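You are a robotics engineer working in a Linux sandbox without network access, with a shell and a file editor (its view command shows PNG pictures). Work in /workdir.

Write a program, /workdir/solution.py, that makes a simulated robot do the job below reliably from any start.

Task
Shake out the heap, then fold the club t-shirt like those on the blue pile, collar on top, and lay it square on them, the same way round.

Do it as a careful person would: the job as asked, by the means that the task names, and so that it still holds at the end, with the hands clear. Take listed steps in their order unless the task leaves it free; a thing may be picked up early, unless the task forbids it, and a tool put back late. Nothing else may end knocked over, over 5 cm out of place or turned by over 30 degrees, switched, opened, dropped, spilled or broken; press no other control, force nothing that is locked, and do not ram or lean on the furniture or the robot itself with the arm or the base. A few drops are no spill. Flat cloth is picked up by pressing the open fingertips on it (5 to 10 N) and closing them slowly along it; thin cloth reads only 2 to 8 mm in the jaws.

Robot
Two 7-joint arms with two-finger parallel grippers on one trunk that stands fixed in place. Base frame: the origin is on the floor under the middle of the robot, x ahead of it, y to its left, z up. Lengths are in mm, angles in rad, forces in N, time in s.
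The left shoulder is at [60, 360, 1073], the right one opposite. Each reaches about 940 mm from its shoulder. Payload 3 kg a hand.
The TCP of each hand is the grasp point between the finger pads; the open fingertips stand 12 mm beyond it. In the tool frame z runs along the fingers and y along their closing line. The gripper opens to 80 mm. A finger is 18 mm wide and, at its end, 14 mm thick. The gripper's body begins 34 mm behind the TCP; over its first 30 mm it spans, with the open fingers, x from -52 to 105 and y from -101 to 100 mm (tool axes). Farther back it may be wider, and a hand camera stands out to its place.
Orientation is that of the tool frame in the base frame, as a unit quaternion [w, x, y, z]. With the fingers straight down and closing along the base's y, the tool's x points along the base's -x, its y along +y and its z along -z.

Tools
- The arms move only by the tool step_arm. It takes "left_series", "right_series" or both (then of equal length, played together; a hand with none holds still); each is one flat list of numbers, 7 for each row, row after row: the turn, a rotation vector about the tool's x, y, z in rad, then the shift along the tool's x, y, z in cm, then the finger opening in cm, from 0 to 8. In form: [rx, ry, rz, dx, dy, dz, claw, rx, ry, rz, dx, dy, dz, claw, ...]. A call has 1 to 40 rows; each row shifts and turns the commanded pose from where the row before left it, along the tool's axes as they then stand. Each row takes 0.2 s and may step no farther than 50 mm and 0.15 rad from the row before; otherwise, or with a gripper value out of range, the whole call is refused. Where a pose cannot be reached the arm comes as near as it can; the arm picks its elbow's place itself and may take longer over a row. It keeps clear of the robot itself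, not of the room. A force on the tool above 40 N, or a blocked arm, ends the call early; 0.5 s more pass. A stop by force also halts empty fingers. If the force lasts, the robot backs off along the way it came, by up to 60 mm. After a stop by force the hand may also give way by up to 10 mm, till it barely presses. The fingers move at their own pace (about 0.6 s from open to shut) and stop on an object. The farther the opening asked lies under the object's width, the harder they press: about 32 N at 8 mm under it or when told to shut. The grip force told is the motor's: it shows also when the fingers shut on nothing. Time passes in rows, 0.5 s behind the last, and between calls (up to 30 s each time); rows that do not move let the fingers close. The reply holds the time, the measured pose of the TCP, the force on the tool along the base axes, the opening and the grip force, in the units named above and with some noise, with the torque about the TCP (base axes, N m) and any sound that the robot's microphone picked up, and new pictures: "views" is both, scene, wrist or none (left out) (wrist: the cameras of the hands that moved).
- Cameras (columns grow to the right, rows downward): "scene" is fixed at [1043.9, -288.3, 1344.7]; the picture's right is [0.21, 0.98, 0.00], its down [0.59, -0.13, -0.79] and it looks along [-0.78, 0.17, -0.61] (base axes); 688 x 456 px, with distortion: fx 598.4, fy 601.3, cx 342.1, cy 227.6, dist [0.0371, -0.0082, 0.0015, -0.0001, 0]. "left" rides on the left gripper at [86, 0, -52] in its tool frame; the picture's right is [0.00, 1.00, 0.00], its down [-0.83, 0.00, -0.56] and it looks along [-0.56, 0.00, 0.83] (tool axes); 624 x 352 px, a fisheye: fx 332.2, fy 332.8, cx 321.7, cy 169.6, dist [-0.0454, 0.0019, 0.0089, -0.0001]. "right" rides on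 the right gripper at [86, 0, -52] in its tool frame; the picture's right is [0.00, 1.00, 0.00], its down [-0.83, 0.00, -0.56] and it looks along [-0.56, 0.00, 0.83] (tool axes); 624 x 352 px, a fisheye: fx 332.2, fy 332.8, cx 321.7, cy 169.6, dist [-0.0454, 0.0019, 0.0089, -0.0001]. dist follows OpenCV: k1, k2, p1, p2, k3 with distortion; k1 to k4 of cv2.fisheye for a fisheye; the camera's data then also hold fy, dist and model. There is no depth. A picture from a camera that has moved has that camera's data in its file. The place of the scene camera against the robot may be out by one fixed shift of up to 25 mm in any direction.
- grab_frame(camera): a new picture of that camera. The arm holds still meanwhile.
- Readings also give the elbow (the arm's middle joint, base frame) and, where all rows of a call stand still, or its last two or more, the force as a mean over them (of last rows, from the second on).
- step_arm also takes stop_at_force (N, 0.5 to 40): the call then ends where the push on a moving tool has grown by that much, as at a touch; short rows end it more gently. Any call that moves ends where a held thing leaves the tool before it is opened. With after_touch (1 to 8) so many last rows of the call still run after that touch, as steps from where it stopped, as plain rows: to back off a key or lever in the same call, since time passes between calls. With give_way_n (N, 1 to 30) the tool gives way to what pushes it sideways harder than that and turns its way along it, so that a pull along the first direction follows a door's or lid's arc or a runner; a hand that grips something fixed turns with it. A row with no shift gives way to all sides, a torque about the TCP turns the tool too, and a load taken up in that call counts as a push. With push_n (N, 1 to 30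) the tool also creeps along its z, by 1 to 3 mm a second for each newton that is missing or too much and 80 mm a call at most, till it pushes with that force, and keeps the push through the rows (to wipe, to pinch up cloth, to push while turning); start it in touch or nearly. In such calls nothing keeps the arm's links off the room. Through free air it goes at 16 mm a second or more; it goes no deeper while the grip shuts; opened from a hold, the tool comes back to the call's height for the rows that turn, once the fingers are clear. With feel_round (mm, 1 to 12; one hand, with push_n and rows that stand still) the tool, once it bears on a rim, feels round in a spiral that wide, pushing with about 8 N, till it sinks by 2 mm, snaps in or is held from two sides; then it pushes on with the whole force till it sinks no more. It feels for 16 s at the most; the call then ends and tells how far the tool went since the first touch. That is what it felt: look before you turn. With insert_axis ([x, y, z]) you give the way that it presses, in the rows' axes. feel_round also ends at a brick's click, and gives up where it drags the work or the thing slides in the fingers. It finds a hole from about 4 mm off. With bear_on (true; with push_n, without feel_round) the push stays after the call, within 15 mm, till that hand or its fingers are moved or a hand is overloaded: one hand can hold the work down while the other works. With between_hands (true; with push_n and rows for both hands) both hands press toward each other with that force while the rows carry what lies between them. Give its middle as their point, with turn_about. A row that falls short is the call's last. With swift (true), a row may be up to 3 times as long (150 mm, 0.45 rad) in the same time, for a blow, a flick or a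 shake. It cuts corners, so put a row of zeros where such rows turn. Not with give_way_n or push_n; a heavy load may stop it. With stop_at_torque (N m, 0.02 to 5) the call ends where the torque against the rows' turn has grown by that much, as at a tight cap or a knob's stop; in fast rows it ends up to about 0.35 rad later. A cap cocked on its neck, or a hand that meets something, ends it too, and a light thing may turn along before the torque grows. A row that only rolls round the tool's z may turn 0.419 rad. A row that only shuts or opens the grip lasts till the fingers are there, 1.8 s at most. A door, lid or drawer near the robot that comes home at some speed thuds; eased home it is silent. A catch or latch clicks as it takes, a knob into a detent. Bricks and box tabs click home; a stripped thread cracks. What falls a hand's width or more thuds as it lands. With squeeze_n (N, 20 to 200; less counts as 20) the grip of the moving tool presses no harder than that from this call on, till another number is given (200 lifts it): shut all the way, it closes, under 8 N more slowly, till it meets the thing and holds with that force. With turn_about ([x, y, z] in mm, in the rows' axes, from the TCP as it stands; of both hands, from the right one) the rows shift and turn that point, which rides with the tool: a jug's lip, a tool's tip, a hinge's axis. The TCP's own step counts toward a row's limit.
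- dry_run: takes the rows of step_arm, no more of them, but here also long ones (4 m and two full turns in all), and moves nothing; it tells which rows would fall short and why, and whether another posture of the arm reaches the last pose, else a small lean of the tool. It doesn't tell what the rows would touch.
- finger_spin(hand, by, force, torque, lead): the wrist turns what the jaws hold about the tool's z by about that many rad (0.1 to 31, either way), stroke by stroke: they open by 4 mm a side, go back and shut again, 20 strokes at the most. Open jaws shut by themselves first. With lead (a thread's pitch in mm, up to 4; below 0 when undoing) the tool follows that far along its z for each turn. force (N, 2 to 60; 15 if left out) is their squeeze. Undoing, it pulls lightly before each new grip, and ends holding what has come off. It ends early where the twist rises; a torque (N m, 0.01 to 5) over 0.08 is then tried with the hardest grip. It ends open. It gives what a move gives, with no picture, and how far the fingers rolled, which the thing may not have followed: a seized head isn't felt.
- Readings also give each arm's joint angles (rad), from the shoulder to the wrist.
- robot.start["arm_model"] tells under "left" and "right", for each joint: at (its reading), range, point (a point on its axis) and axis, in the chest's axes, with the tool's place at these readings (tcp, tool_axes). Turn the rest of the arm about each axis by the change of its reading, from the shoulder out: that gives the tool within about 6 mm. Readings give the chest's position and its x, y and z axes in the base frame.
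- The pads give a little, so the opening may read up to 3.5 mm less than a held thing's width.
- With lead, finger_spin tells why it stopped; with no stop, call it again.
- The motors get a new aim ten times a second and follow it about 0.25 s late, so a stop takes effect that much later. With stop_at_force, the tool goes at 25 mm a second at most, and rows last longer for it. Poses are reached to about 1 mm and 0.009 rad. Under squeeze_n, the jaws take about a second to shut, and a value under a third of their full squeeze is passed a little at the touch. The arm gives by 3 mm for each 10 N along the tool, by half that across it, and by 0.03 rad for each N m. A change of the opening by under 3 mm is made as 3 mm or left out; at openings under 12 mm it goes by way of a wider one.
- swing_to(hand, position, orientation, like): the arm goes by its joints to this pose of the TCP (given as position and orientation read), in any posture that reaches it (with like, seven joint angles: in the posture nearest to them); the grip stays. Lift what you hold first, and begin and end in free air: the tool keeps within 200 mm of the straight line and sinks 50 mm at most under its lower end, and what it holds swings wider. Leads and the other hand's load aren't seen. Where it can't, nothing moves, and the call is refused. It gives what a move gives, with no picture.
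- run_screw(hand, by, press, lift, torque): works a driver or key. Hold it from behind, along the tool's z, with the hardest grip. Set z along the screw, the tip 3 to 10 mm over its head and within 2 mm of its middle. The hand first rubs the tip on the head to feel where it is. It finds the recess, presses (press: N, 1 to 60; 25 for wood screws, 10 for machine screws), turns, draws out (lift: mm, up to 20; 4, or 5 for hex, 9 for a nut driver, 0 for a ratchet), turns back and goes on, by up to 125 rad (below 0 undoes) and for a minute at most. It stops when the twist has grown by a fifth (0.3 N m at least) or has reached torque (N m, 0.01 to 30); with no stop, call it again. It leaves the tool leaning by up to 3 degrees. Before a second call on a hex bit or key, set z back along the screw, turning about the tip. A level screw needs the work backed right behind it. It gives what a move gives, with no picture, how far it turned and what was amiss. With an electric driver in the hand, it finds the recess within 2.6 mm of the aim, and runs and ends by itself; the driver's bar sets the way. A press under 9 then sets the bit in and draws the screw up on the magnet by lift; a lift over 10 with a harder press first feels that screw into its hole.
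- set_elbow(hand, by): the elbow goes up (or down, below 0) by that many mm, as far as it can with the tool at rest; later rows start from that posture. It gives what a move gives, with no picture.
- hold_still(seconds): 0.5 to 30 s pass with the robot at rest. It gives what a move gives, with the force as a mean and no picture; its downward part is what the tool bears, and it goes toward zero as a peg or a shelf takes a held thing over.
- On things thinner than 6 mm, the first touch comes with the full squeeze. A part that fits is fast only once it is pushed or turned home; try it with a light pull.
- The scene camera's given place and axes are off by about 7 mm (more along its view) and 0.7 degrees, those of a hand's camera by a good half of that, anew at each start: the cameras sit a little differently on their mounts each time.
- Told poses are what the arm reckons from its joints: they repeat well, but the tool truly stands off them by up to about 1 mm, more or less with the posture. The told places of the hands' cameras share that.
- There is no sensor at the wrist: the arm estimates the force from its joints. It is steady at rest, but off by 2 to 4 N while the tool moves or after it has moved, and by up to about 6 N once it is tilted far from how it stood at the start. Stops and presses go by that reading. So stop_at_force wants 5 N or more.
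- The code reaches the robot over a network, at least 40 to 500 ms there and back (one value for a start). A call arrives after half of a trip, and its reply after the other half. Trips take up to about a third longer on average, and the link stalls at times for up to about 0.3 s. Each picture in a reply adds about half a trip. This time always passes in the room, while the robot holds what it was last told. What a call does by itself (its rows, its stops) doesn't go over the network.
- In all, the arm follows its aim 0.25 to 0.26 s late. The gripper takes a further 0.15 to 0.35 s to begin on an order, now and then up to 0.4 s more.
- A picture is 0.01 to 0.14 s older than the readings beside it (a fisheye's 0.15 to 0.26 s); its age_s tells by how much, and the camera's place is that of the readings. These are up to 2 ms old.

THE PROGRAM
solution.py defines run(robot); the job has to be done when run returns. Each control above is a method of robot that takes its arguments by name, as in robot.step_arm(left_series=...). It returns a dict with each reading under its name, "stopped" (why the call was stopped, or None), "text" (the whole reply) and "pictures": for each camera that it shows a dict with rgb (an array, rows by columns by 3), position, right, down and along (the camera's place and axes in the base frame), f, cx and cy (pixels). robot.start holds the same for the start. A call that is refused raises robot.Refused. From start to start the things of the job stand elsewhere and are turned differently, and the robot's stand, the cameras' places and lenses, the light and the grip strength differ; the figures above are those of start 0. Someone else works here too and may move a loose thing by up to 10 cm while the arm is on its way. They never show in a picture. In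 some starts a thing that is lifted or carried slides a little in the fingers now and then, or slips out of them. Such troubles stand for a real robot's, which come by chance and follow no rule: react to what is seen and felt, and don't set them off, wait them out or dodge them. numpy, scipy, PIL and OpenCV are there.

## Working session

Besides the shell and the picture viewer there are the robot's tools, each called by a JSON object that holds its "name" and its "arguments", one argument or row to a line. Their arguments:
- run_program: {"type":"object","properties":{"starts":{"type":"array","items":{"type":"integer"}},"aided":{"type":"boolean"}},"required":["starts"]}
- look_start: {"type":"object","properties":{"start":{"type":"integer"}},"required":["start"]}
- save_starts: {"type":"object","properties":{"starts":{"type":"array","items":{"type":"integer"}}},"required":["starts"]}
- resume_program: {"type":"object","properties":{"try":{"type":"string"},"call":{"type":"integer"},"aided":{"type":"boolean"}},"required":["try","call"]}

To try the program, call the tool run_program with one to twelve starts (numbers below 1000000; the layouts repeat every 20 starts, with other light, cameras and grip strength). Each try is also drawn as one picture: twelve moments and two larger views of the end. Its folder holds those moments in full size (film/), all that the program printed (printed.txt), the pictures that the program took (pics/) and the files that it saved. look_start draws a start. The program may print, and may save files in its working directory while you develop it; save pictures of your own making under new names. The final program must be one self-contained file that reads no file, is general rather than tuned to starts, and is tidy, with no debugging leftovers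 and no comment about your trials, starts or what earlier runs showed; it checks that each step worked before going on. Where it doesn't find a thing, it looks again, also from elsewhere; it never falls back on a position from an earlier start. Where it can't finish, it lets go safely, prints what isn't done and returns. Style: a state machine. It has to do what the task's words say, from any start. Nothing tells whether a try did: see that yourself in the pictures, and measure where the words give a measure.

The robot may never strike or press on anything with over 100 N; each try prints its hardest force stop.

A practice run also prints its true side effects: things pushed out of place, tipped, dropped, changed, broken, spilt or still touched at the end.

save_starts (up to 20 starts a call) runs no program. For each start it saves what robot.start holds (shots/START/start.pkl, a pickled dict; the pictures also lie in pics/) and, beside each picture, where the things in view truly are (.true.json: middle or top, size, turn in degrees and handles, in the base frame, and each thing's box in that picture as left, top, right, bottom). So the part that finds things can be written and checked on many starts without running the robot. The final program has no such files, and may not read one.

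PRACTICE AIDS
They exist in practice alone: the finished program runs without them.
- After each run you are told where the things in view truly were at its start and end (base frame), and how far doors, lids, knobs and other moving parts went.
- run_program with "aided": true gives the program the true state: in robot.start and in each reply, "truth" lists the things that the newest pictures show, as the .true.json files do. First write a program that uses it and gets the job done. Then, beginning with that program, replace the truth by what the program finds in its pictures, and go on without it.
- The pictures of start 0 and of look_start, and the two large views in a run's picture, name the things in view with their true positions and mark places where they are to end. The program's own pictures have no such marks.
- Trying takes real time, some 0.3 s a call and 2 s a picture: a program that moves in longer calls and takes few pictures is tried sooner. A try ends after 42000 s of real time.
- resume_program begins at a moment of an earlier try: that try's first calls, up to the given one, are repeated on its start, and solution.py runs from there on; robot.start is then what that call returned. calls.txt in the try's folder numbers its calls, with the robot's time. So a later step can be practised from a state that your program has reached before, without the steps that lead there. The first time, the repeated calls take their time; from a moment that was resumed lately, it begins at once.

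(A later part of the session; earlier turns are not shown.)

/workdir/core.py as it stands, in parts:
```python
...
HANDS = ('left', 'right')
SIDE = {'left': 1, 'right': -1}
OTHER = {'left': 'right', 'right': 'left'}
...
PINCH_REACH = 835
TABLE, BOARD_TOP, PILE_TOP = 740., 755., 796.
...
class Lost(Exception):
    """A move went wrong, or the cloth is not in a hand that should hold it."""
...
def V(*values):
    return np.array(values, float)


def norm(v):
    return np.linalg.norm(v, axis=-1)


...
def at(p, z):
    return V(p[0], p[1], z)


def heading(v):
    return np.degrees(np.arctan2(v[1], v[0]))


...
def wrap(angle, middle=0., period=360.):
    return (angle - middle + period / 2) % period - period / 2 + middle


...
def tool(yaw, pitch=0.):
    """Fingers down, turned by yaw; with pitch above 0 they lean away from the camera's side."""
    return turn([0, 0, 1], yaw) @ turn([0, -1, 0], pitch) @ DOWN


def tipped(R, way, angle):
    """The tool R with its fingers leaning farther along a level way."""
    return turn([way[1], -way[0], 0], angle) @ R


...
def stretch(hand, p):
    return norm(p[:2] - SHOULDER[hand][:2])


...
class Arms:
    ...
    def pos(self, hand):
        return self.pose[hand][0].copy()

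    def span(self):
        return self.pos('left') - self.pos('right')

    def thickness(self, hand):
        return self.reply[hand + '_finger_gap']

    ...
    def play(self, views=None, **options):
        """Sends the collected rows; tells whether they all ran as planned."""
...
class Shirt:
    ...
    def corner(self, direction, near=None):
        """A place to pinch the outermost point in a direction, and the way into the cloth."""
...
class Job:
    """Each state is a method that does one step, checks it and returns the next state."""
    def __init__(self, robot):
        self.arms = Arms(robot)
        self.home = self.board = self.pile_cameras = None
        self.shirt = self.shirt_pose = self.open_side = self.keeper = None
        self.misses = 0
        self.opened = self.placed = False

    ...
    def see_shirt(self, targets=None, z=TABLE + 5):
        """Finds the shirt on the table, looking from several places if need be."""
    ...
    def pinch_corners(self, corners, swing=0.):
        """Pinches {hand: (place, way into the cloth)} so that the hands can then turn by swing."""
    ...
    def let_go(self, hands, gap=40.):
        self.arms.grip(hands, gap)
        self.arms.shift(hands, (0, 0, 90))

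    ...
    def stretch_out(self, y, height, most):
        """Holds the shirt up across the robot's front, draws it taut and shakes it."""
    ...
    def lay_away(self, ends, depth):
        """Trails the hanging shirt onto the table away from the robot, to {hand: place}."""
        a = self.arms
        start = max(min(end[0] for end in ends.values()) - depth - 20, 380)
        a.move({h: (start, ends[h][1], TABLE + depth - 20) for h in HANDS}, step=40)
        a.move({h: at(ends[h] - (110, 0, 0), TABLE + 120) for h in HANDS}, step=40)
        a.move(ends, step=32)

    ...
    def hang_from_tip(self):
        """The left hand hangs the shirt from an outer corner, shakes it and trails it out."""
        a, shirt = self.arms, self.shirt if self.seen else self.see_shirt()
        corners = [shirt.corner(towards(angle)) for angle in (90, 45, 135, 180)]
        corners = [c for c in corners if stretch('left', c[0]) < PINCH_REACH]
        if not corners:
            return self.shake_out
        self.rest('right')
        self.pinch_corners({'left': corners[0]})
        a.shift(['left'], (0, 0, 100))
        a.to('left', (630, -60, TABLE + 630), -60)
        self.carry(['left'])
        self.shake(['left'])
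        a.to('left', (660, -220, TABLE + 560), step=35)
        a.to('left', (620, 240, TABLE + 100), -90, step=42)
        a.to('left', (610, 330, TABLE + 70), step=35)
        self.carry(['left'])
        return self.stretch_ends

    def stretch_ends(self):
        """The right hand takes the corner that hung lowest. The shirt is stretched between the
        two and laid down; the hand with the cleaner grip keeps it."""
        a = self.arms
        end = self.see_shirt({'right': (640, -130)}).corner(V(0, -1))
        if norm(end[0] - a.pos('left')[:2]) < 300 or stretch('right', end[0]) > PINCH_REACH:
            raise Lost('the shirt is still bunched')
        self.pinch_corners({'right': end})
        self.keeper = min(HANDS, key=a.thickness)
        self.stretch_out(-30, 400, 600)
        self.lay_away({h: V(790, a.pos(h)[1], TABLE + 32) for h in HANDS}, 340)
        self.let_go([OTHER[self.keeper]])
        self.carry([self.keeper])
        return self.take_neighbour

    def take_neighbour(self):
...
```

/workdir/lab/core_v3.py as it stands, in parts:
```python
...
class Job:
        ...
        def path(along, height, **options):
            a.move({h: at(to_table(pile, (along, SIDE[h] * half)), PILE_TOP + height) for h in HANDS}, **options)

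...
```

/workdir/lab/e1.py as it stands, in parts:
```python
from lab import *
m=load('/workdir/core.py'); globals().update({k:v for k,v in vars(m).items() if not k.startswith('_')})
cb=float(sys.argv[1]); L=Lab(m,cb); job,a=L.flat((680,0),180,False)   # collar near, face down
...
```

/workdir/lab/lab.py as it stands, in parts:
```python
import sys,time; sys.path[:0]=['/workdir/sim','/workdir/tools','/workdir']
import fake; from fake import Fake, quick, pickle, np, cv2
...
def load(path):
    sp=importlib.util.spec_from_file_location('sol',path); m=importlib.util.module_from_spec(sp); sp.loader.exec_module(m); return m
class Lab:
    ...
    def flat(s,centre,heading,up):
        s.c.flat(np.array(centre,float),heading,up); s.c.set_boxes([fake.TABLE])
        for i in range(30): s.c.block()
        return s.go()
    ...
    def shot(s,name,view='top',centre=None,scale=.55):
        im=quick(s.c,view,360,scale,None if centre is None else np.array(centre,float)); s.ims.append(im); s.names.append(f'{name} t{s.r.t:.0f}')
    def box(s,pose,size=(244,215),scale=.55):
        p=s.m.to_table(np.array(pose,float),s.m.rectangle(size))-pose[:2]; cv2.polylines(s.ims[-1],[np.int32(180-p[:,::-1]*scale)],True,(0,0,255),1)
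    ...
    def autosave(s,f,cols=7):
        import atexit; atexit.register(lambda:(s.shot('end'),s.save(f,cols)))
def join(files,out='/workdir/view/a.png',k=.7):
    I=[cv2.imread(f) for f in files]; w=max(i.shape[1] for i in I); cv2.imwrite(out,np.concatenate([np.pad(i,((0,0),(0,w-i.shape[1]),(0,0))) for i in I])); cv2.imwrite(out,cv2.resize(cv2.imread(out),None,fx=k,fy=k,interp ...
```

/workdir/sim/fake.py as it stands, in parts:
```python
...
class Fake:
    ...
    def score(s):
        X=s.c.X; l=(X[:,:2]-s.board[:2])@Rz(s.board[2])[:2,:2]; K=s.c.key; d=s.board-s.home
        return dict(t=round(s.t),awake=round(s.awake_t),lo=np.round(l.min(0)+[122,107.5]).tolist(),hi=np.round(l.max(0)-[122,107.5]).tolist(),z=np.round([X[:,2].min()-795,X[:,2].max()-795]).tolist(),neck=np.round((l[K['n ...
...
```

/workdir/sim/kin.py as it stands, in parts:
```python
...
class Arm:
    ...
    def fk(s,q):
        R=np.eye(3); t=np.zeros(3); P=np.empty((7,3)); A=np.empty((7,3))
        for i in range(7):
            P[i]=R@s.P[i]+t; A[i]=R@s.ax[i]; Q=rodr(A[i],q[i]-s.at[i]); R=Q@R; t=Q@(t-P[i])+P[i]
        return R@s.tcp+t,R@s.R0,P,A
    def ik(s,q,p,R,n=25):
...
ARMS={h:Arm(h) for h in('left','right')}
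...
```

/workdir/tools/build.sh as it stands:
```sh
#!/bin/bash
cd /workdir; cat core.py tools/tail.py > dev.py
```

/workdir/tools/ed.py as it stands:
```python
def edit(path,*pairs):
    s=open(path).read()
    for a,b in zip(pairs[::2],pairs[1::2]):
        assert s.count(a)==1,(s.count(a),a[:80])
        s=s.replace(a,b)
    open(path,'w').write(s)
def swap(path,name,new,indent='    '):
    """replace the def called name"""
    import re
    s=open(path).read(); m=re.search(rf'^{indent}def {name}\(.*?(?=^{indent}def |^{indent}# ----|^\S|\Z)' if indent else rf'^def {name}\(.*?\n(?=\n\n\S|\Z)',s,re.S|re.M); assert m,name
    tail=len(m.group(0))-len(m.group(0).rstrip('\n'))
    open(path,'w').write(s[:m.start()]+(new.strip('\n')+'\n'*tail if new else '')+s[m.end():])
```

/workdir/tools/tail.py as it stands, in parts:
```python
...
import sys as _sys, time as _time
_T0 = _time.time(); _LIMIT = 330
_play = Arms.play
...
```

```bash
cd /workdir; cp core.py lab/core_v4a.py; cat > /tmp/e.py <<'EOF'
import sys; sys.path.insert(0,'/workdir/tools')
from ed import *
P='/workdir/core.py'
swap(P,'stretch_ends','''
    def stretch_ends(self):
        """The right hand takes the corner that hung lowest. The shirt is stretched between the
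        two and laid down."""
        a = self.arms
        end = self.see_shirt({'right': (640, -130)}).corner(V(0, -1))
        if norm(end[0] - a.pos('left')[:2]) < 300 or stretch('right', end[0]) > PINCH_REACH:
            raise Lost('the shirt is still bunched')
        self.pinch_corners({'right': end})
        self.stretch_out(-30, 400, 600)
        self.ends = {h: (V(790, a.pos(h)[1]), a.thickness(h)) for h in HANDS}
        self.lay_away({h: at(place, TABLE + 32) for h, (place, _) in self.ends.items()}, 340)
        self.let_go(HANDS)
        return self.take_neighbours
''')
swap(P,'take_neighbour','''
    def take_neighbours(self):
        """Takes the corner that now hung lowest and the end next to it, which as a rule are a
        sleeve and the hem's corner under it, and lays the shirt out by them."""
        a, shirt = self.arms, self.see_shirt()
        lowest = shirt.corner(V(-1, 0))
        hand = min(HANDS, key=lambda h: norm(self.ends[h][0] - lowest[0]) + 40 * self.ends[h][1])
        corners = {hand: shirt.corner(V(0.4, SIDE[hand]), self.ends[hand][0]), OTHER[hand]: lowest}
        line = corners['left'][0] - corners['right'][0]
        if shirt.share > 0.8 or norm(line) < 210 or any(stretch(h, corners[h][0]) > PINCH_REACH for h in HANDS):
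            return self.spread
        self.pinch_corners(corners, wrap(90 - heading(line)))
        self.stretch_out(-40, 560, 540)
        x, z = (910, TABLE + 90) if 325 < norm(a.span()) < 440 else (860, TABLE + 60)
        self.lay_away({h: V(x, a.pos(h)[1], z) for h in HANDS}, 500)
        self.let_go(HANDS)
        return self.spread
''')
edit(P,"self.open_side = self.keeper = None","self.open_side = self.ends = None")
edit('/workdir/tools/tail.py','take_neighbour ','take_neighbours ','_LIMIT = 330','_LIMIT = 520')
EOF
python3 /tmp/e.py; tools/build.sh
cat > lab/back.py <<'EOF'
import sys; sys.path.insert(0,'/workdir/lab')
from lab import *
m=load('/workdir/dev.py'); st=int(sys.argv[1]); c=float(sys.argv[2]); head=float(sys.argv[3])
L=Lab(m,c,start=st,board=(610,475,0)); L.autosave(f'/workdir/view/l{st}.png',7)
job,a=L.flat((720,-70),head,False); job.board=np.array([610.,475,0]); h=L.r.home; job.home=np.array([h[0],h[1],np.degrees(h[2])]); job.opened=True; job.seen=False
ready=m.Job.lies_ready; m.Job.lies_ready=lambda s,*a:(ready(s,*a),True)[1]
fo=m.Job.lies_folded; m.Job.lies_folded=lambda s,*a:(fo(s,*a),True)[1]
s=job.spread
while s:
    n=s.__name__; s=s(); job.arms.play()
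    if n in('lay_on_pile','check_result','return_pile'):
        b=L.r.board; L.shot(n,centre=[b[0],b[1],800],scale=.9); L.box(np.array([b[0],b[1],np.degrees(b[2])]),scale=.9)
    else: L.shot(n,scale=.6)
print(L.r.score())
EOF
(python3 lab/back.py 0 16 -90 > f1.txt 2>&1 & python3 lab/back.py 3 13 90 > f2.txt 2>&1; wait); cat f1.txt; echo; cat f2.txt; python3 -c "
import sys; sys.path.insert(0,'lab'); from lab import join; join(['view/l0.png','view/l3.png'],k=.62)"
```

```text
/workdir/dev.py:350: RuntimeWarning: overflow encountered in multiply
  field = cv2.GaussianBlur(CELL * (outside - inside), (0, 0), 1).astype(float)
scipy/optimize/_numdiff.py:686: RuntimeWarning: invalid value encountered in subtract
  df = [f_eval - f0 for f_eval in f_evals]
 #1 look n7 2+0.7 l[550,70,1212]e0 g80.0 r[549,-191,1213]e1 g80.0 
  own [[540,162,741],[900,162,741],[988,-187,741],[452,-187,741],[720,-302,741]] None
  fit 0.95 [717. 168. 270.] 0 down share 0.95
 #2 pinch n15 7+2.1 l[558,144,774]e1 g2.0 r[480,-178,774]e0 g3.7 
 #3 swing_pai n10 10+0.9 l[640,140,1220]e1 g2.0 r[640,-182,1220]e0 g3.7 
 #4 shake n11 13+0.9 l[660,140,1230]e0 g2.0 r[660,-183,1310]e1 g3.7 
 #6 fold_over n42 24+1.9 l[509,140,772]e1 g2.0 r[579,-182,772]e0 g3.7 
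== spread -> spread r26
 #7 <module> n3 25+1.3 l[509,140,862]e0 g30.0 r[579,-182,862]e1 g30.0 
 #8 look n9 28+0.9 l[550,69,1212]e1 g80.0 r[550,-190,1213]e1 g80.0 
  own [[527,169,759],[739,179,741],[836,-167,741],[650,-161,745],[575,-287,741]] None
  fit 0.89 [556. 184. -89.] 1 down share 0.69
  ready False [ 3. 12. 18. 32. 24.]
== spread -> fold_far_side r28
 #9 pinch n23 35+2.2 l[718,161,774]e1 g3.1 r[806,-156,775]e1 g3.1 
 #10 fold_over n13 38+0.9 l[601,159,771]e1 g3.1 r[543,-161,772]e1 g3.1 
== fold_far_side -> fold_hem r36
 #11 <module> n3 40+1.3 l[601,159,861]e1 g30.0 r[543,-161,863]e1 g30.0 
 #12 look n17 45+0.9 l[550,70,1212]e0 g80.0 r[550,-190,1212]e1 g80.0 
  own [[474,177,773],[581,180,759],[489,-159,771],[647,-135,751],[576,-274,752]] None
  folded True [ 0.83 -8.37  7.25  2.39  1.08] [534. 190. -80.]
   !! arms close call 13 t=48.4 row 13 -9
 #13 pinch n21 52+2.7 l[456,163,780]e1 g6.8 r[619,171,776]e1 g4.3 
   !! arms close call 14 t=51.8 row 0 8
   !! short left call 14 t=53.4 row 8 by 7 mm 0.08 rad at [485.  -5. 924.] q [ 1.23  0.57 -0.43  1.75  2.86 -0.58 -1.88]
 #14 fold_over n21 57+0.9 l[508,-223,778]e40 g6.8 r[685,-211,780]e0 g4.3 
== fold_hem -> bring_pile r52
   !! arms close call 15 t=57.8 row 2 5
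 #15 <module> n3 58+1.3 l[507,-223,868]e1 g30.0 r[685,-211,870]e0 g30.0 
   !! arms close call 16 t=58.8 row 0 11
   !! short left call 16 t=59.3 row 2 by 6 mm 0.12 rad at [ 507. -155.  902.] q [ 0.75  0.81  0.21  1.28  2.86 -0.58 -2.11]
 #16 look n14 62+0.9 l[579,23,1171]e70 g80.0 r[550,-190,1212]e0 g80.0 
  own [[537,-311,741],[687,-269,741],[533,-201,750],[641,-164,745],[577,-281,741]] None
  folded False [ 0.9  -7.03  3.55  2.67 27.51] [508. 161. -75.]
   !! short left call 17 t=62.9 row 0 by 11 mm 0.15 rad at [ 580.   26. 1182.] q [-0.31  0.31  1.04  1.57  2.86 -0.58 -2.38]
 #17 look n16 67+1.2 l[596,472,1162]e92 g80.0 r[509,-190,1212]e0 g80.0 
Traceback (most recent call last):
  File "/workdir/lab/back.py", line 10, in <module>
    n=s.__name__; s=s(); job.arms.play()
                    ~^^
  File "/workdir/dev.py", line 969, in g
    r = f(self, *a, **k); L = self.arms.reply if cls is Job else None
  File "/workdir/dev.py", line 882, in bring_pile
    self.see_pile()
    ~~~~~~~~~~~~~^^
  File "/workdir/dev.py", line 969, in g
    r = f(self, *a, **k); L = self.arms.reply if cls is Job else None
  File "/workdir/dev.py", line 512, in see_pile
    board = fit_outline(rectangle(BOARD_SIZE), view.covered, range(-90, 90, 10))
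  File "/workdir/dev.py", line 370, in fit_outline
    return least_squares(lambda pose: distance(to_table(pose, points)), best[1], loss='cauchy', f_scale=5.,
           ~~~~~~~~~~~~~^^^^^^^^^^^^^^^^^^^^^^^^^^^^^^^^^^^^^^^^^^^^^^^^^^^^^^^^^^^^^^^^^^^^^^^^^^^^^^^^^^^
ValueError: Residuals are not finite in the initial point.

 #1 look n8 2+0.6 l[550,69,1212]e1 g80.0 r[550,-190,1212]e0 g80.0 
  own [[900,-302,741],[540,-302,741],[452,47,741],[988,47,741],[720,162,741]] None
  fit 0.95 [ 714. -306.   90.] 0 down share 0.95
 #2 pinch n15 7+1.6 l[476,40,774]e1 g2.0 r[554,-283,774]e1 g2.2 
 #3 swing_pai n10 10+0.7 l[640,18,1220]e0 g2.0 r[640,-305,1220]e1 g2.2 
 #4 shake n12 12+0.6 l[660,17,1309]e1 g2.0 r[660,-305,1230]e1 g2.2 
 #6 fold_over n45 23+1.4 l[580,17,772]e1 g2.0 r[510,-305,772]e0 g2.2 
== spread -> spread r19
 #7 <module> n3 25+1.1 l[580,18,862]e0 g30.0 r[510,-305,862]e1 g30.0 
 #8 look n9 27+0.7 l[550,70,1212]e0 g80.0 r[550,-190,1212]e1 g80.0 
  own [[737,-356,741],[545,-338,762],[574,37,764],[840,-13,741],[585,100,743]] None
  fit 0.91 [ 553. -351.   88.] -1 down share 0.7
  ready False [ 4.  9. 19. 18. 18.]
== spread -> fold_far_side r22
   !! hand body hits left t=30.2 [808. -20. 757.]
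 #9 pinch n17 32+1.6 l[808,-20,777]e1 g2.5 r[714,-335,773]e1 g3.4 
 #10 fold_over n13 35+0.7 l[548,-10,772]e1 g2.5 r[599,-330,771]e1 g3.4 
== fold_far_side -> fold_hem r30
 #11 <module> n3 37+1.1 l[548,-9,862]e0 g30.0 r[599,-331,862]e1 g30.0 
 #12 look n9 40+0.6 l[549,69,1212]e1 g80.0 r[550,-190,1212]e0 g80.0 
  own [[612,-337,790],[500,-346,758],[547,34,757],[563,10,768],[568,83,755]] None
  folded False [  0.81 -12.29 -14.79   7.01   1.92] [ 539. -357.   91.]
   !! shelf right call 13 t=41.3 row 8
   !! arms close call 13 t=42.1 row 12 9
 #13 pinch n20 45+1.7 l[458,-332,779]e1 g5.0 r[620,-335,776]e1 g4.6 
   !! arms close call 14 t=45.3 row 0 15
 #14 fold_over n21 50+0.7 l[447,69,780]e0 g5.0 r[610,81,780]e0 g4.6 
== fold_hem -> bring_pile r44
 #15 <module> n3 52+1.1 l[448,68,870]e1 g30.0 r[610,80,870]e0 g30.0 
 #16 look n13 55+0.8 l[549,70,1212]e0 g80.0 r[550,-189,1212]e1 g80.0 
  own [[664,129,753],[468,142,741],[534,44,757],[544,48,760],[578,97,746]] None
  folded True [ 0.92 -4.65  2.56  1.8   9.71] [ 571. -303.   95.]
 #17 look n10 58+0.8 l[520,475,1213]e1 g80.0 r[509,-190,1212]e1 g80.0 
  board [607. 472.  -0.] [([610.0, 475.0], 0)]
   !! shelf left call 18 t=61.2 row 15
 #18 push n30 65+0.8 l[707,533,930]e0 g80.0 r[400,-370,1120]e1 g80.0 
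 #19 look n10 67+0.6 l[505,401,1213]e1 g80.0 r[509,-190,1212]e1 g80.0 
  board [597. 403. -17.] [([600.0, 406.0], -17)]
== bring_pile -> lay_on_pile r51
 #20 pinch n19 73+1.8 l[625,128,781]e1 g5.2 r[448,116,784]e0 g5.5 
 #21 swing_pai n23 78+0.7 l[507,524,1057]e1 g5.2 r[455,356,1056]e1 g5.5 
 #22 lay_on_pi n19 83+0.7 l[704,464,832]e0 g5.2 r[651,295,832]e0 g5.5 
== lay_on_pile -> check_result r68
 #23 <module> n4 85+1.1 l[703,464,922]e0 g30.0 r[652,295,922]e1 g30.0 
 #24 look n17 89+0.6 l[506,402,1212]e0 g80.0 r[509,-190,1212]e0 g80.0 
  board [598. 401. -17.] [([600.0, 406.0], -17)]
== check_result -> return_pile r74
   !! short left call 25 t=95.5 row 32 by 3 mm 0.06 rad at [424. 437. 795.] q [ 2.08 -0.5  -2.67  2.91 -0.5  -0.58 -3.65]
 #26 push n44 99+1.6 l[538,395,928]e16 g80.0 r[400,-370,1119]e1 g80.0 
 #27 look n25 105+0.7 l[613,375,1213]e1 g80.0 r[510,-189,1212]e1 g80.0 
 #28 look n2 106+0.7 l[613,375,1213]e1 g80.0 r[510,-190,1212]e1 g80.0 
 #29 look n4 107+0.7 l[613,520,1213]e1 g80.0 r[509,-190,1212]e0 g80.0 
 #30 look n7 110+0.7 l[613,255,1212]e1 g80.0 r[510,-190,1212]e1 g80.0 
 #31 look n4 111+0.7 l[685,369,1213]e1 g80.0 r[510,-190,1212]e1 g80.0 
 #32 look n5 113+0.7 l[604,520,1213]e1 g80.0 r[510,-190,1213]e0 g80.0 
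Traceback (most recent call last):
  File "/workdir/lab/back.py", line 10, in <module>
    n=s.__name__; s=s(); job.arms.play()
                    ~^^
  File "/workdir/dev.py", line 969, in g
    r = f(self, *a, **k); L = self.arms.reply if cls is Job else None
  File "/workdir/dev.py", line 913, in return_pile
    self.slide_pile(self.home, (22, 22, 12), self.home[1] - 60)
    ~~~~~~~~~~~~~~~^^^^^^^^^^^^^^^^^^^^^^^^^^^^^^^^^^^^^^^^^^^^
  File "/workdir/dev.py", line 571, in slide_pile
    self.see_pile()
    ~~~~~~~~~~~~~^^
  File "/workdir/dev.py", line 969, in g
    r = f(self, *a, **k); L = self.arms.reply if cls is Job else None
  File "/workdir/dev.py", line 526, in see_pile
    raise Stuck('the pile was not found')
sol.Stuck: the pile was not found
```

View /workdir/view/a.png

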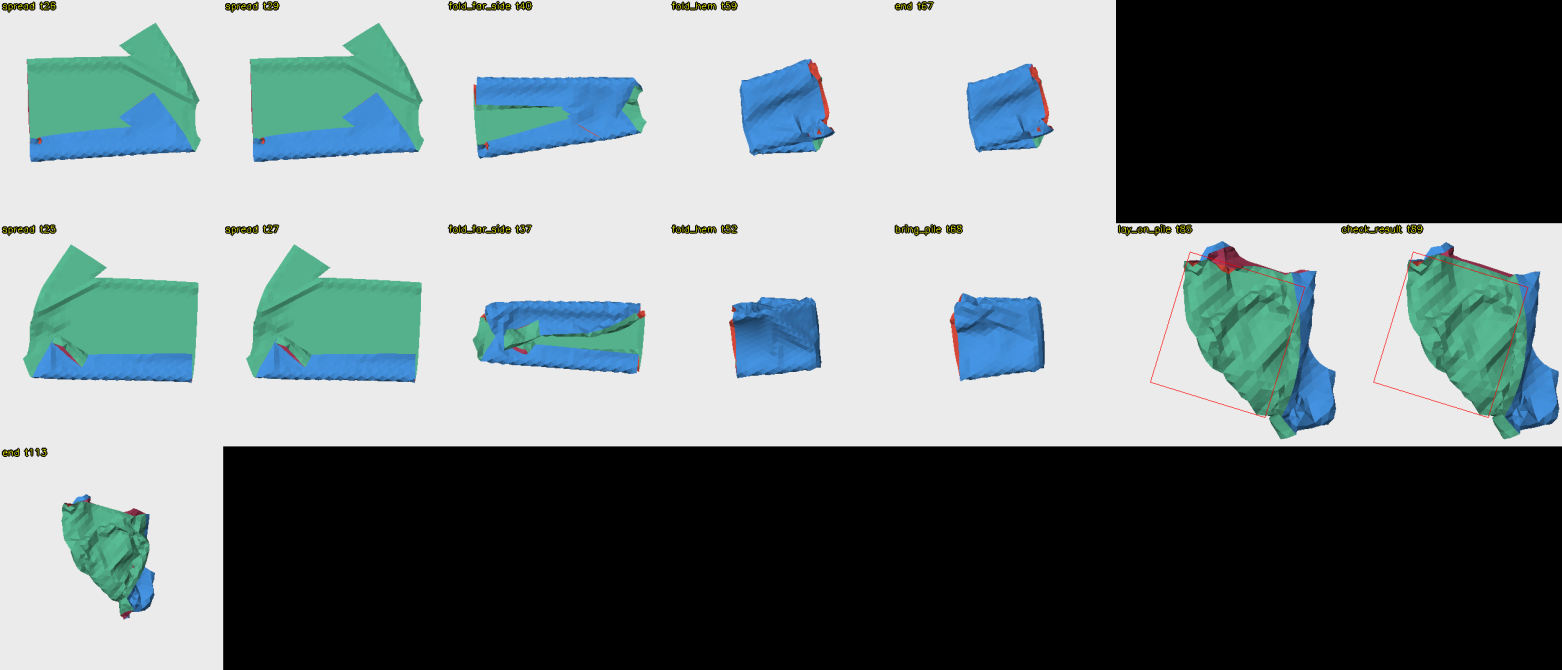

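```bash
cd /workdir; cat runs/006_start18/calls.txt | cut -c1-110; cat runs/006_start18/printed.txt | cut -c1-220 | tail -40; ls runs/006_start18 runs/006_start18/pics | head -30; cat sim/kin.py
```

```text
1 6.7 s step_arm
2 10.0 s step_arm
3 21.5 s step_arm
4 24.6 s step_arm
5 32.3 s step_arm
6 36.3 s step_arm
7 40.4 s step_arm
8 45.7 s step_arm
9 48.6 s step_arm
10 57.6 s step_arm
11 59.3 s step_arm
12 63.6 s step_arm
13 77.5 s step_arm
14 80.8 s step_arm
15 83.6 s step_arm
16 85.9 s step_arm
17 89.1 s step_arm
18 97.7 s step_arm
19 101.7 s step_arm
20 106.9 s step_arm
21 110.7 s step_arm
22 112.8 s step_arm
23 116.1 s step_arm
24 118.9 s step_arm
25 122.2 s step_arm
26 127.1 s step_arm
27 131.8 s step_arm
lifted n20 t21.5 r242 l[471,450,1100] e1/0.00 F[0,2,-1] g79.9 r[640,60,1250] e0/0.00 F[2,-1,-1] g3.6 
shake n9 t24.6 r295 r[640,60,1250] e0/0.00 F[-1,-1,-1] g3.6 
laid1 n33 t32.3 r436 l[625,165,1186] e0/0.00 F[0,1,-3] g79.9 r[625,-166,1185] e1/0.01 F[1,-5,-1] g79.7 
   own [[641, -97, 752], [591, -130, 772], [536, -69, 744], [691, -99, 744]] [540, -125, 742] 0.22
press n13 t36.3 r468 l[470,450,1101] e1/0.00 F[0,1,-4] g79.9 r[547,-93,755] e4/0.00 F[0,-1,6] g43.7 
   own [[640, -97, 752], [591, -129, 768], [537, -67, 743], [691, -99, 744]] [540, -126, 741] 0.22
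shut n9 t40.4 r586 r[547,-93,781] e2/0.01 F[-1,-1,0] g4.8 
   own [[637, -97, 750], [589, -130, 783], [534, -65, 773], [691, -99, 745]] [551, -121, 752] 0.2
lifted n20 t45.7 r720 r[621,99,1400] e1/0.01 F[1,-1,-2] g4.3 
shake n9 t48.6 r784 r[620,100,1400] e0/0.00 F[-1,-1,0] g4.3 
laid2 n44 t59.3 r985 l[624,165,1186] e1/0.01 F[0,-1,-2] g79.9 r[626,-166,1185] e2/0.00 F[0,1,0] g79.9 
   own [[662, 134, 751], [680, -71, 742], [572, -345, 755], [588, -118, 746]] [609, -310, 751] 0.37
press n14 t63.6 r1026 l[661,95,755] e2/0.00 F[-2,0,4] g44.2 r[610,-341,753] e1/0.00 F[0,-2,0] g44.4 
   own [[660, 133, 751], [680, -71, 742], [586, -349, 741], [588, -118, 746]] [609, -310, 749] 0.38
shut n9 t77.5 r1357 l[660,95,782] e0/0.00 F[0,1,-2] g4.1 r[610,-340,781] e1/0.00 F[-1,0,-2] g6.7 
   own [[671, 130, 775], [680, -71, 742], [600, -356, 769], [588, -118, 746]] [615, -315, 774] 0.34
lift n10 t80.8 r1452 l[600,204,1200] e1/0.00 F[-1,0,-3] g4.1 r[602,-205,1200] e2/0.00 F[0,-2,-1] g6.7 
taut n7 t83.6 r1538 l[600,243,1200] e97/0.00 F[0,-1,-3] g4.1 r[601,-243,1201] e97/0.00 F[0,0,0] g6.7 in row 3 (right hand): the force on the tool changed by as much as was a
   own [[610, 279, 1193], [599, 41, 992], [591, -258, 1188], [595, -65, 1043]] [605, -217, 1193] 0.18
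held {'left': 0, 'right': 2} w 469.6
out n3 t85.9 r1603 l[701,234,1200] e1/0.00 F[2,0,-3] g4.1 r[700,-234,1199] e1/0.00 F[-1,1,0] g6.7 
shake n9 t89.1 r1695 l[700,234,1200] e1/0.00 F[0,-2,-2] g4.1 r[700,-235,1200] e0/0.00 F[1,-1,-2] g6.7 
laid3 n38 t97.7 r1872 l[625,165,1187] e2/0.00 F[-2,0,-3] g77.5 r[625,-165,1185] e1/0.00 F[-2,-2,-1] g79.4 
   own [[470, 258, 752], [701, 52, 742], [464, -250, 741], [641, -60, 741]] [490, -193, 751] 0.38
press n13 t101.7 r1902 l[478,231,754] e2/0.01 F[1,0,0] g43.4 r[687,41,755] e3/0.00 F[0,-1,6] g43.4 
   own [[472, 259, 752], [700, 48, 742], [464, -250, 741], [641, -60, 741]] [490, -193, 751] 0.38
shut n9 t106.9 r2019 l[478,231,783] e1/0.00 F[1,2,-1] g3.8 r[686,41,782] e1/0.00 F[-1,0,-1] g3.6 
   own [[463, 256, 782], [700, 43, 773], [474, -251, 741], [643, -53, 741]] [500, -192, 750] 0.34
lift n12 t110.7 r2098 l[600,126,1301] e1/0.00 F[1,0,-2] g3.8 r[600,-127,1299] e1/0.00 F[0,-1,-1] g3.6 
taut n11 t112.8 r2136 l[600,146,1301] e194/0.00 F[1,-1,-2] g3.8 r[600,-146,1299] e194/0.00 F[0,1,0] g3.6 in row 2 (left hand): the force on the tool changed by as much as was as
   own [[585, 171, 1300], [614, -144, 1290], [649, -145, 911], [601, 174, 961]] [576, 20, 860] 0.12
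held {'left': 0, 'right': 1} w 276.7
out n9 t116.1 r2192 l[560,138,1330] e1/0.01 F[1,-2,-1] g4.1 r[560,-138,1330] e0/0.00 F[2,3,0] g3.6 
shake n9 t118.9 r2255 l[559,139,1331] e2/0.01 F[-2,-1,-1] g3.8 r[559,-138,1330] e1/0.01 F[1,2,-1] g3.6 
edge n12 t122.2 r2330 l[400,138,951] e1/0.01 F[-1,-2,-3] g3.8 r[398,-138,952] e2/0.00 F[-2,0,0] g3.6 
   own [[370, 133, 952], [413, -137, 943], [422, -135, 559], [480, 148, 622]] [370, 40, 516] 0.14
dragged n18 t127.1 r2439 l[866,129,770] e2/0.00 F[-1,-1,-3] g3.8 r[863,-131,768] e2/0.00 F[-1,-1,-1] g3.6 
   own [[840, 122, 756], [880, -130, 767], [495, -156, 742], [580, 208, 745]] [474, 77, 742] 0.73
flat n16 t131.8 r2499 l[625,166,1187] e2/0.01 F[-2,1,-2] g79.9 r[624,-166,1186] e1/0.01 F[-2,-1,1] g79.9 
   own [[869, 160, 746], [891, -136, 748], [495, -156, 742], [580, 208, 744]] [474, 77, 742] 0.75
runs/006_start18:
calls.txt
film
film.png
pics
printed.txt
solution.py

runs/006_start18/pics:
000_left.json
000_left.png
000_right.json
000_right.png
000_scene.json
000_scene.png
003_left.json
003_left.png
003_right.json
003_right.png
007_left.json
007_left.png
007_right.json
007_right.png
009_left.json
009_left.png
009_right.json
009_right.png
010_right.json
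010_right.png
017_left.json
import numpy as np, pickle
from scipy.spatial.transform import Rotation as Rot
MODEL=pickle.load(open('/workdir/shots/0/start.pkl','rb'))['arm_model']; CHEST=np.array([0,0,1073.])
def rodr(a,t):
    K=np.array([[0,-a[2],a[1]],[a[2],0,-a[0]],[-a[1],a[0],0]]); return np.eye(3)+np.sin(t)*K+(1-np.cos(t))*K@K
class Arm:
    def __init__(s,h):
        m=MODEL[h]; s.at=np.array(m['at']); s.P=np.array(m['point'])+CHEST; s.ax=np.array(m['axis']); s.ax/=np.linalg.norm(s.ax,axis=1)[:,None]
        s.tcp=np.array(m['tcp'])+CHEST; s.R0=Rot.from_matrix(np.array(m['tool_axes']).T).as_matrix(); s.lo,s.hi=np.array(m['range']).T
    def fk(s,q):
        R=np.eye(3); t=np.zeros(3); P=np.empty((7,3)); A=np.empty((7,3))
        for i in range(7):
            P[i]=R@s.P[i]+t; A[i]=R@s.ax[i]; Q=rodr(A[i],q[i]-s.at[i]); R=Q@R; t=Q@(t-P[i])+P[i]
        return R@s.tcp+t,R@s.R0,P,A
    def ik(s,q,p,R,n=25):
        q=np.array(q,float)
        for it in range(n):
            p0,R0,P,A=s.fk(q); e=np.r_[(p-p0)/300,Rot.from_matrix(R@R0.T).as_rotvec()]
            if np.abs(e).max()<5e-4 and it: break
            J=np.r_[np.cross(A,p0-P).T/300,A.T]; w=np.clip(np.minimum(q-s.lo,s.hi-q)/.25,.05,1); Jw=J*w
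            Ji=w[:,None]*(Jw.T@np.linalg.inv(Jw@Jw.T+2e-3*np.eye(6))); g=np.zeros(7)
            if it==0: g[2]=-.08*q[2]; g+=.5*(np.maximum(s.lo+.3-q,0)-np.maximum(q-s.hi+.3,0))
            dq=Ji@e+g-Ji@(J@g); q=np.clip(q+dq*min(1,.3/np.abs(dq).max()),s.lo,s.hi); q[3]=max(q[3],.5)
        p0,R0,P,A=s.fk(q); return q,np.linalg.norm(p-p0),Rot.from_matrix(R@R0.T).magnitude()
    def balls(s,q):
        p,R,P,A=s.fk(q); B=[]
        for a,b,r in((P[0],P[2],65),(P[2],P[3],65),(P[3],P[4],60),(P[4],P[6]-R[:,2]*0,55),(p-R[:,2]*280,p-R[:,2]*120,50)):
            B+=[np.r_[a+(b-a)*u,r] for u in np.linspace(0,1,6)]
        B+=[np.r_[p+R@[0,y,-66],34] for y in(-68,-34,0,34,68)]+[np.r_[p+R@[80,0,-58],28],np.r_[p+R@[45,0,-66],30],np.r_[p+R@[0,0,-12],22]]
        return np.array(B)
ARMS={h:Arm(h) for h in('left','right')}
def clearance(ql,qr):
    a,b=ARMS['left'].balls(ql),ARMS['right'].balls(qr); w=[p-200*R[:,2] for p,R,_,_ in(ARMS['left'].fk(ql),ARMS['right'].fk(qr))]
    return min((np.linalg.norm(a[:,None,:3]-b[None,:,:3],axis=2)-a[:,3,None]-b[:,3]).min(),np.linalg.norm(w[0]-w[1])-220)
```

```bash
cd /workdir; cat > /tmp/k.py <<'EOF'
import sys; sys.path[:0]=['/workdir/sim','/workdir']
from kin import *; import core as m
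np.set_printoptions(precision=2,suppress=True,linewidth=160)
print(ARMS['left'].lo,ARMS['left'].hi)
def solve(h,p,R):
    q=np.array([0.49,0.108,0.127,2.039,-0.016,0.997,0.627]) if h=='left' else np.array([0.035,-0.747,-0.023,2.702,-0.016,1.187,0.024])
    p0,R0,_,_=ARMS[h].fk(q); rv=Rot.from_matrix(R@R0.T).as_rotvec()
    for s in np.linspace(0,1,15): q,e,er=ARMS[h].ik(q,p0+(np.array(p)-p0)*s,Rot.from_rotvec(rv*s).as_matrix()@R0)
    return q,round(e,1),round(er,2)
for p in [(470,125,755),(470,125,900),(470,0,755),(470,-100,900),(470,-285,760)]:
    for lean in (0,10,18,26,34): print(p,lean,*solve('left',p,m.tipped(m.tool(0),(1,0),lean)))
EOF
python3 /tmp/k.py; cut -c1-250 runs/008_start0/printed.txt | head -50
```

```text
[-2.86 -1.73 -2.86  0.1  -2.86 -0.58 -3.65] [2.86 1.73 2.86 3.04 2.86 3.12 2.08]
(470, 125, 755) 0 [ 0.49  0.47  0.03  2.44 -0.05  0.23  0.56] 0.0 0.0
(470, 125, 755) 10 [ 0.67  0.49 -0.18  2.51 -0.37  0.    0.89] 0.0 0.0
(470, 125, 755) 18 [ 1.03  0.58 -0.57  2.51 -0.75 -0.19  1.33] 0.0 0.0
(470, 125, 755) 26 [ 1.52  0.96 -1.04  2.46 -1.   -0.53  1.89] 0.0 0.0
(470, 125, 755) 34 [-0.81  1.18  1.13  2.51 -2.34  1.15  1.97] 0.1 0.0
(470, 125, 900) 0 [ 0.49  0.07  0.03  2.49 -0.    0.58  0.52] 0.2 0.0
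(470, 125, 900) 10 [ 0.5   0.04  0.02  2.59 -0.24  0.37  0.73] 0.0 0.0
(470, 125, 900) 18 [ 0.48  0.03 -0.01  2.63 -0.62  0.24  1.07] 0.0 0.0
(470, 125, 900) 26 [ 0.46  0.04 -0.03  2.6  -1.18  0.2   1.56] 0.1 0.0
(470, 125, 900) 34 [ 0.46  0.05 -0.01  2.57 -1.65  0.24  2.03] 0.1 0.0
(470, 0, 755) 0 [ 0.65  0.59  0.06  2.19 -0.09  0.37  0.78] 0.0 0.0
(470, 0, 755) 10 [ 0.79  0.58 -0.09  2.26 -0.36  0.19  1.07] 0.0 0.0
(470, 0, 755) 18 [ 0.99  0.61 -0.3   2.27 -0.67  0.07  1.42] 0.0 0.0
(470, 0, 755) 26 [ 1.22  0.68 -0.56  2.23 -1.11 -0.02  1.94] 0.1 0.0
(470, 0, 755) 34 [ 1.64  0.91 -0.91  2.29 -0.83 -0.22  1.92] 0.0 0.0
(470, -100, 900) 0 [ 0.73  0.42  0.12  1.96 -0.07  0.76  0.89] 0.0 0.0
(470, -100, 900) 10 [ 0.78  0.39  0.08  2.05 -0.28  0.61  1.08] 0.0 0.0
(470, -100, 900) 18 [ 0.84  0.37  0.02  2.1  -0.51  0.52  1.29] 0.0 0.0
(470, -100, 900) 26 [ 0.9   0.36 -0.03  2.12 -0.78  0.48  1.54] 0.0 0.0
(470, -100, 900) 34 [ 0.94  0.36 -0.07  2.13 -1.07  0.48  1.81] 0.0 0.0
(470, -285, 760) 0 [ 0.94  1.13  0.1   1.09 -0.12  0.92  1.05] 0.1 0.0
(470, -285, 760) 10 [ 1.    1.07  0.04  1.22 -0.27  0.77  1.2 ] 0.0 0.0
(470, -285, 760) 18 [ 1.06  1.05 -0.02  1.29 -0.41  0.68  1.35] 0.0 0.0
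(470, -285, 760) 26 [ 1.12  1.04 -0.09  1.34 -0.56  0.62  1.52] 0.0 0.0
(470, -285, 760) 34 [ 1.18  1.04 -0.16  1.36 -0.74  0.6   1.71] 0.0 0.0
648 1160.1977014541626
```

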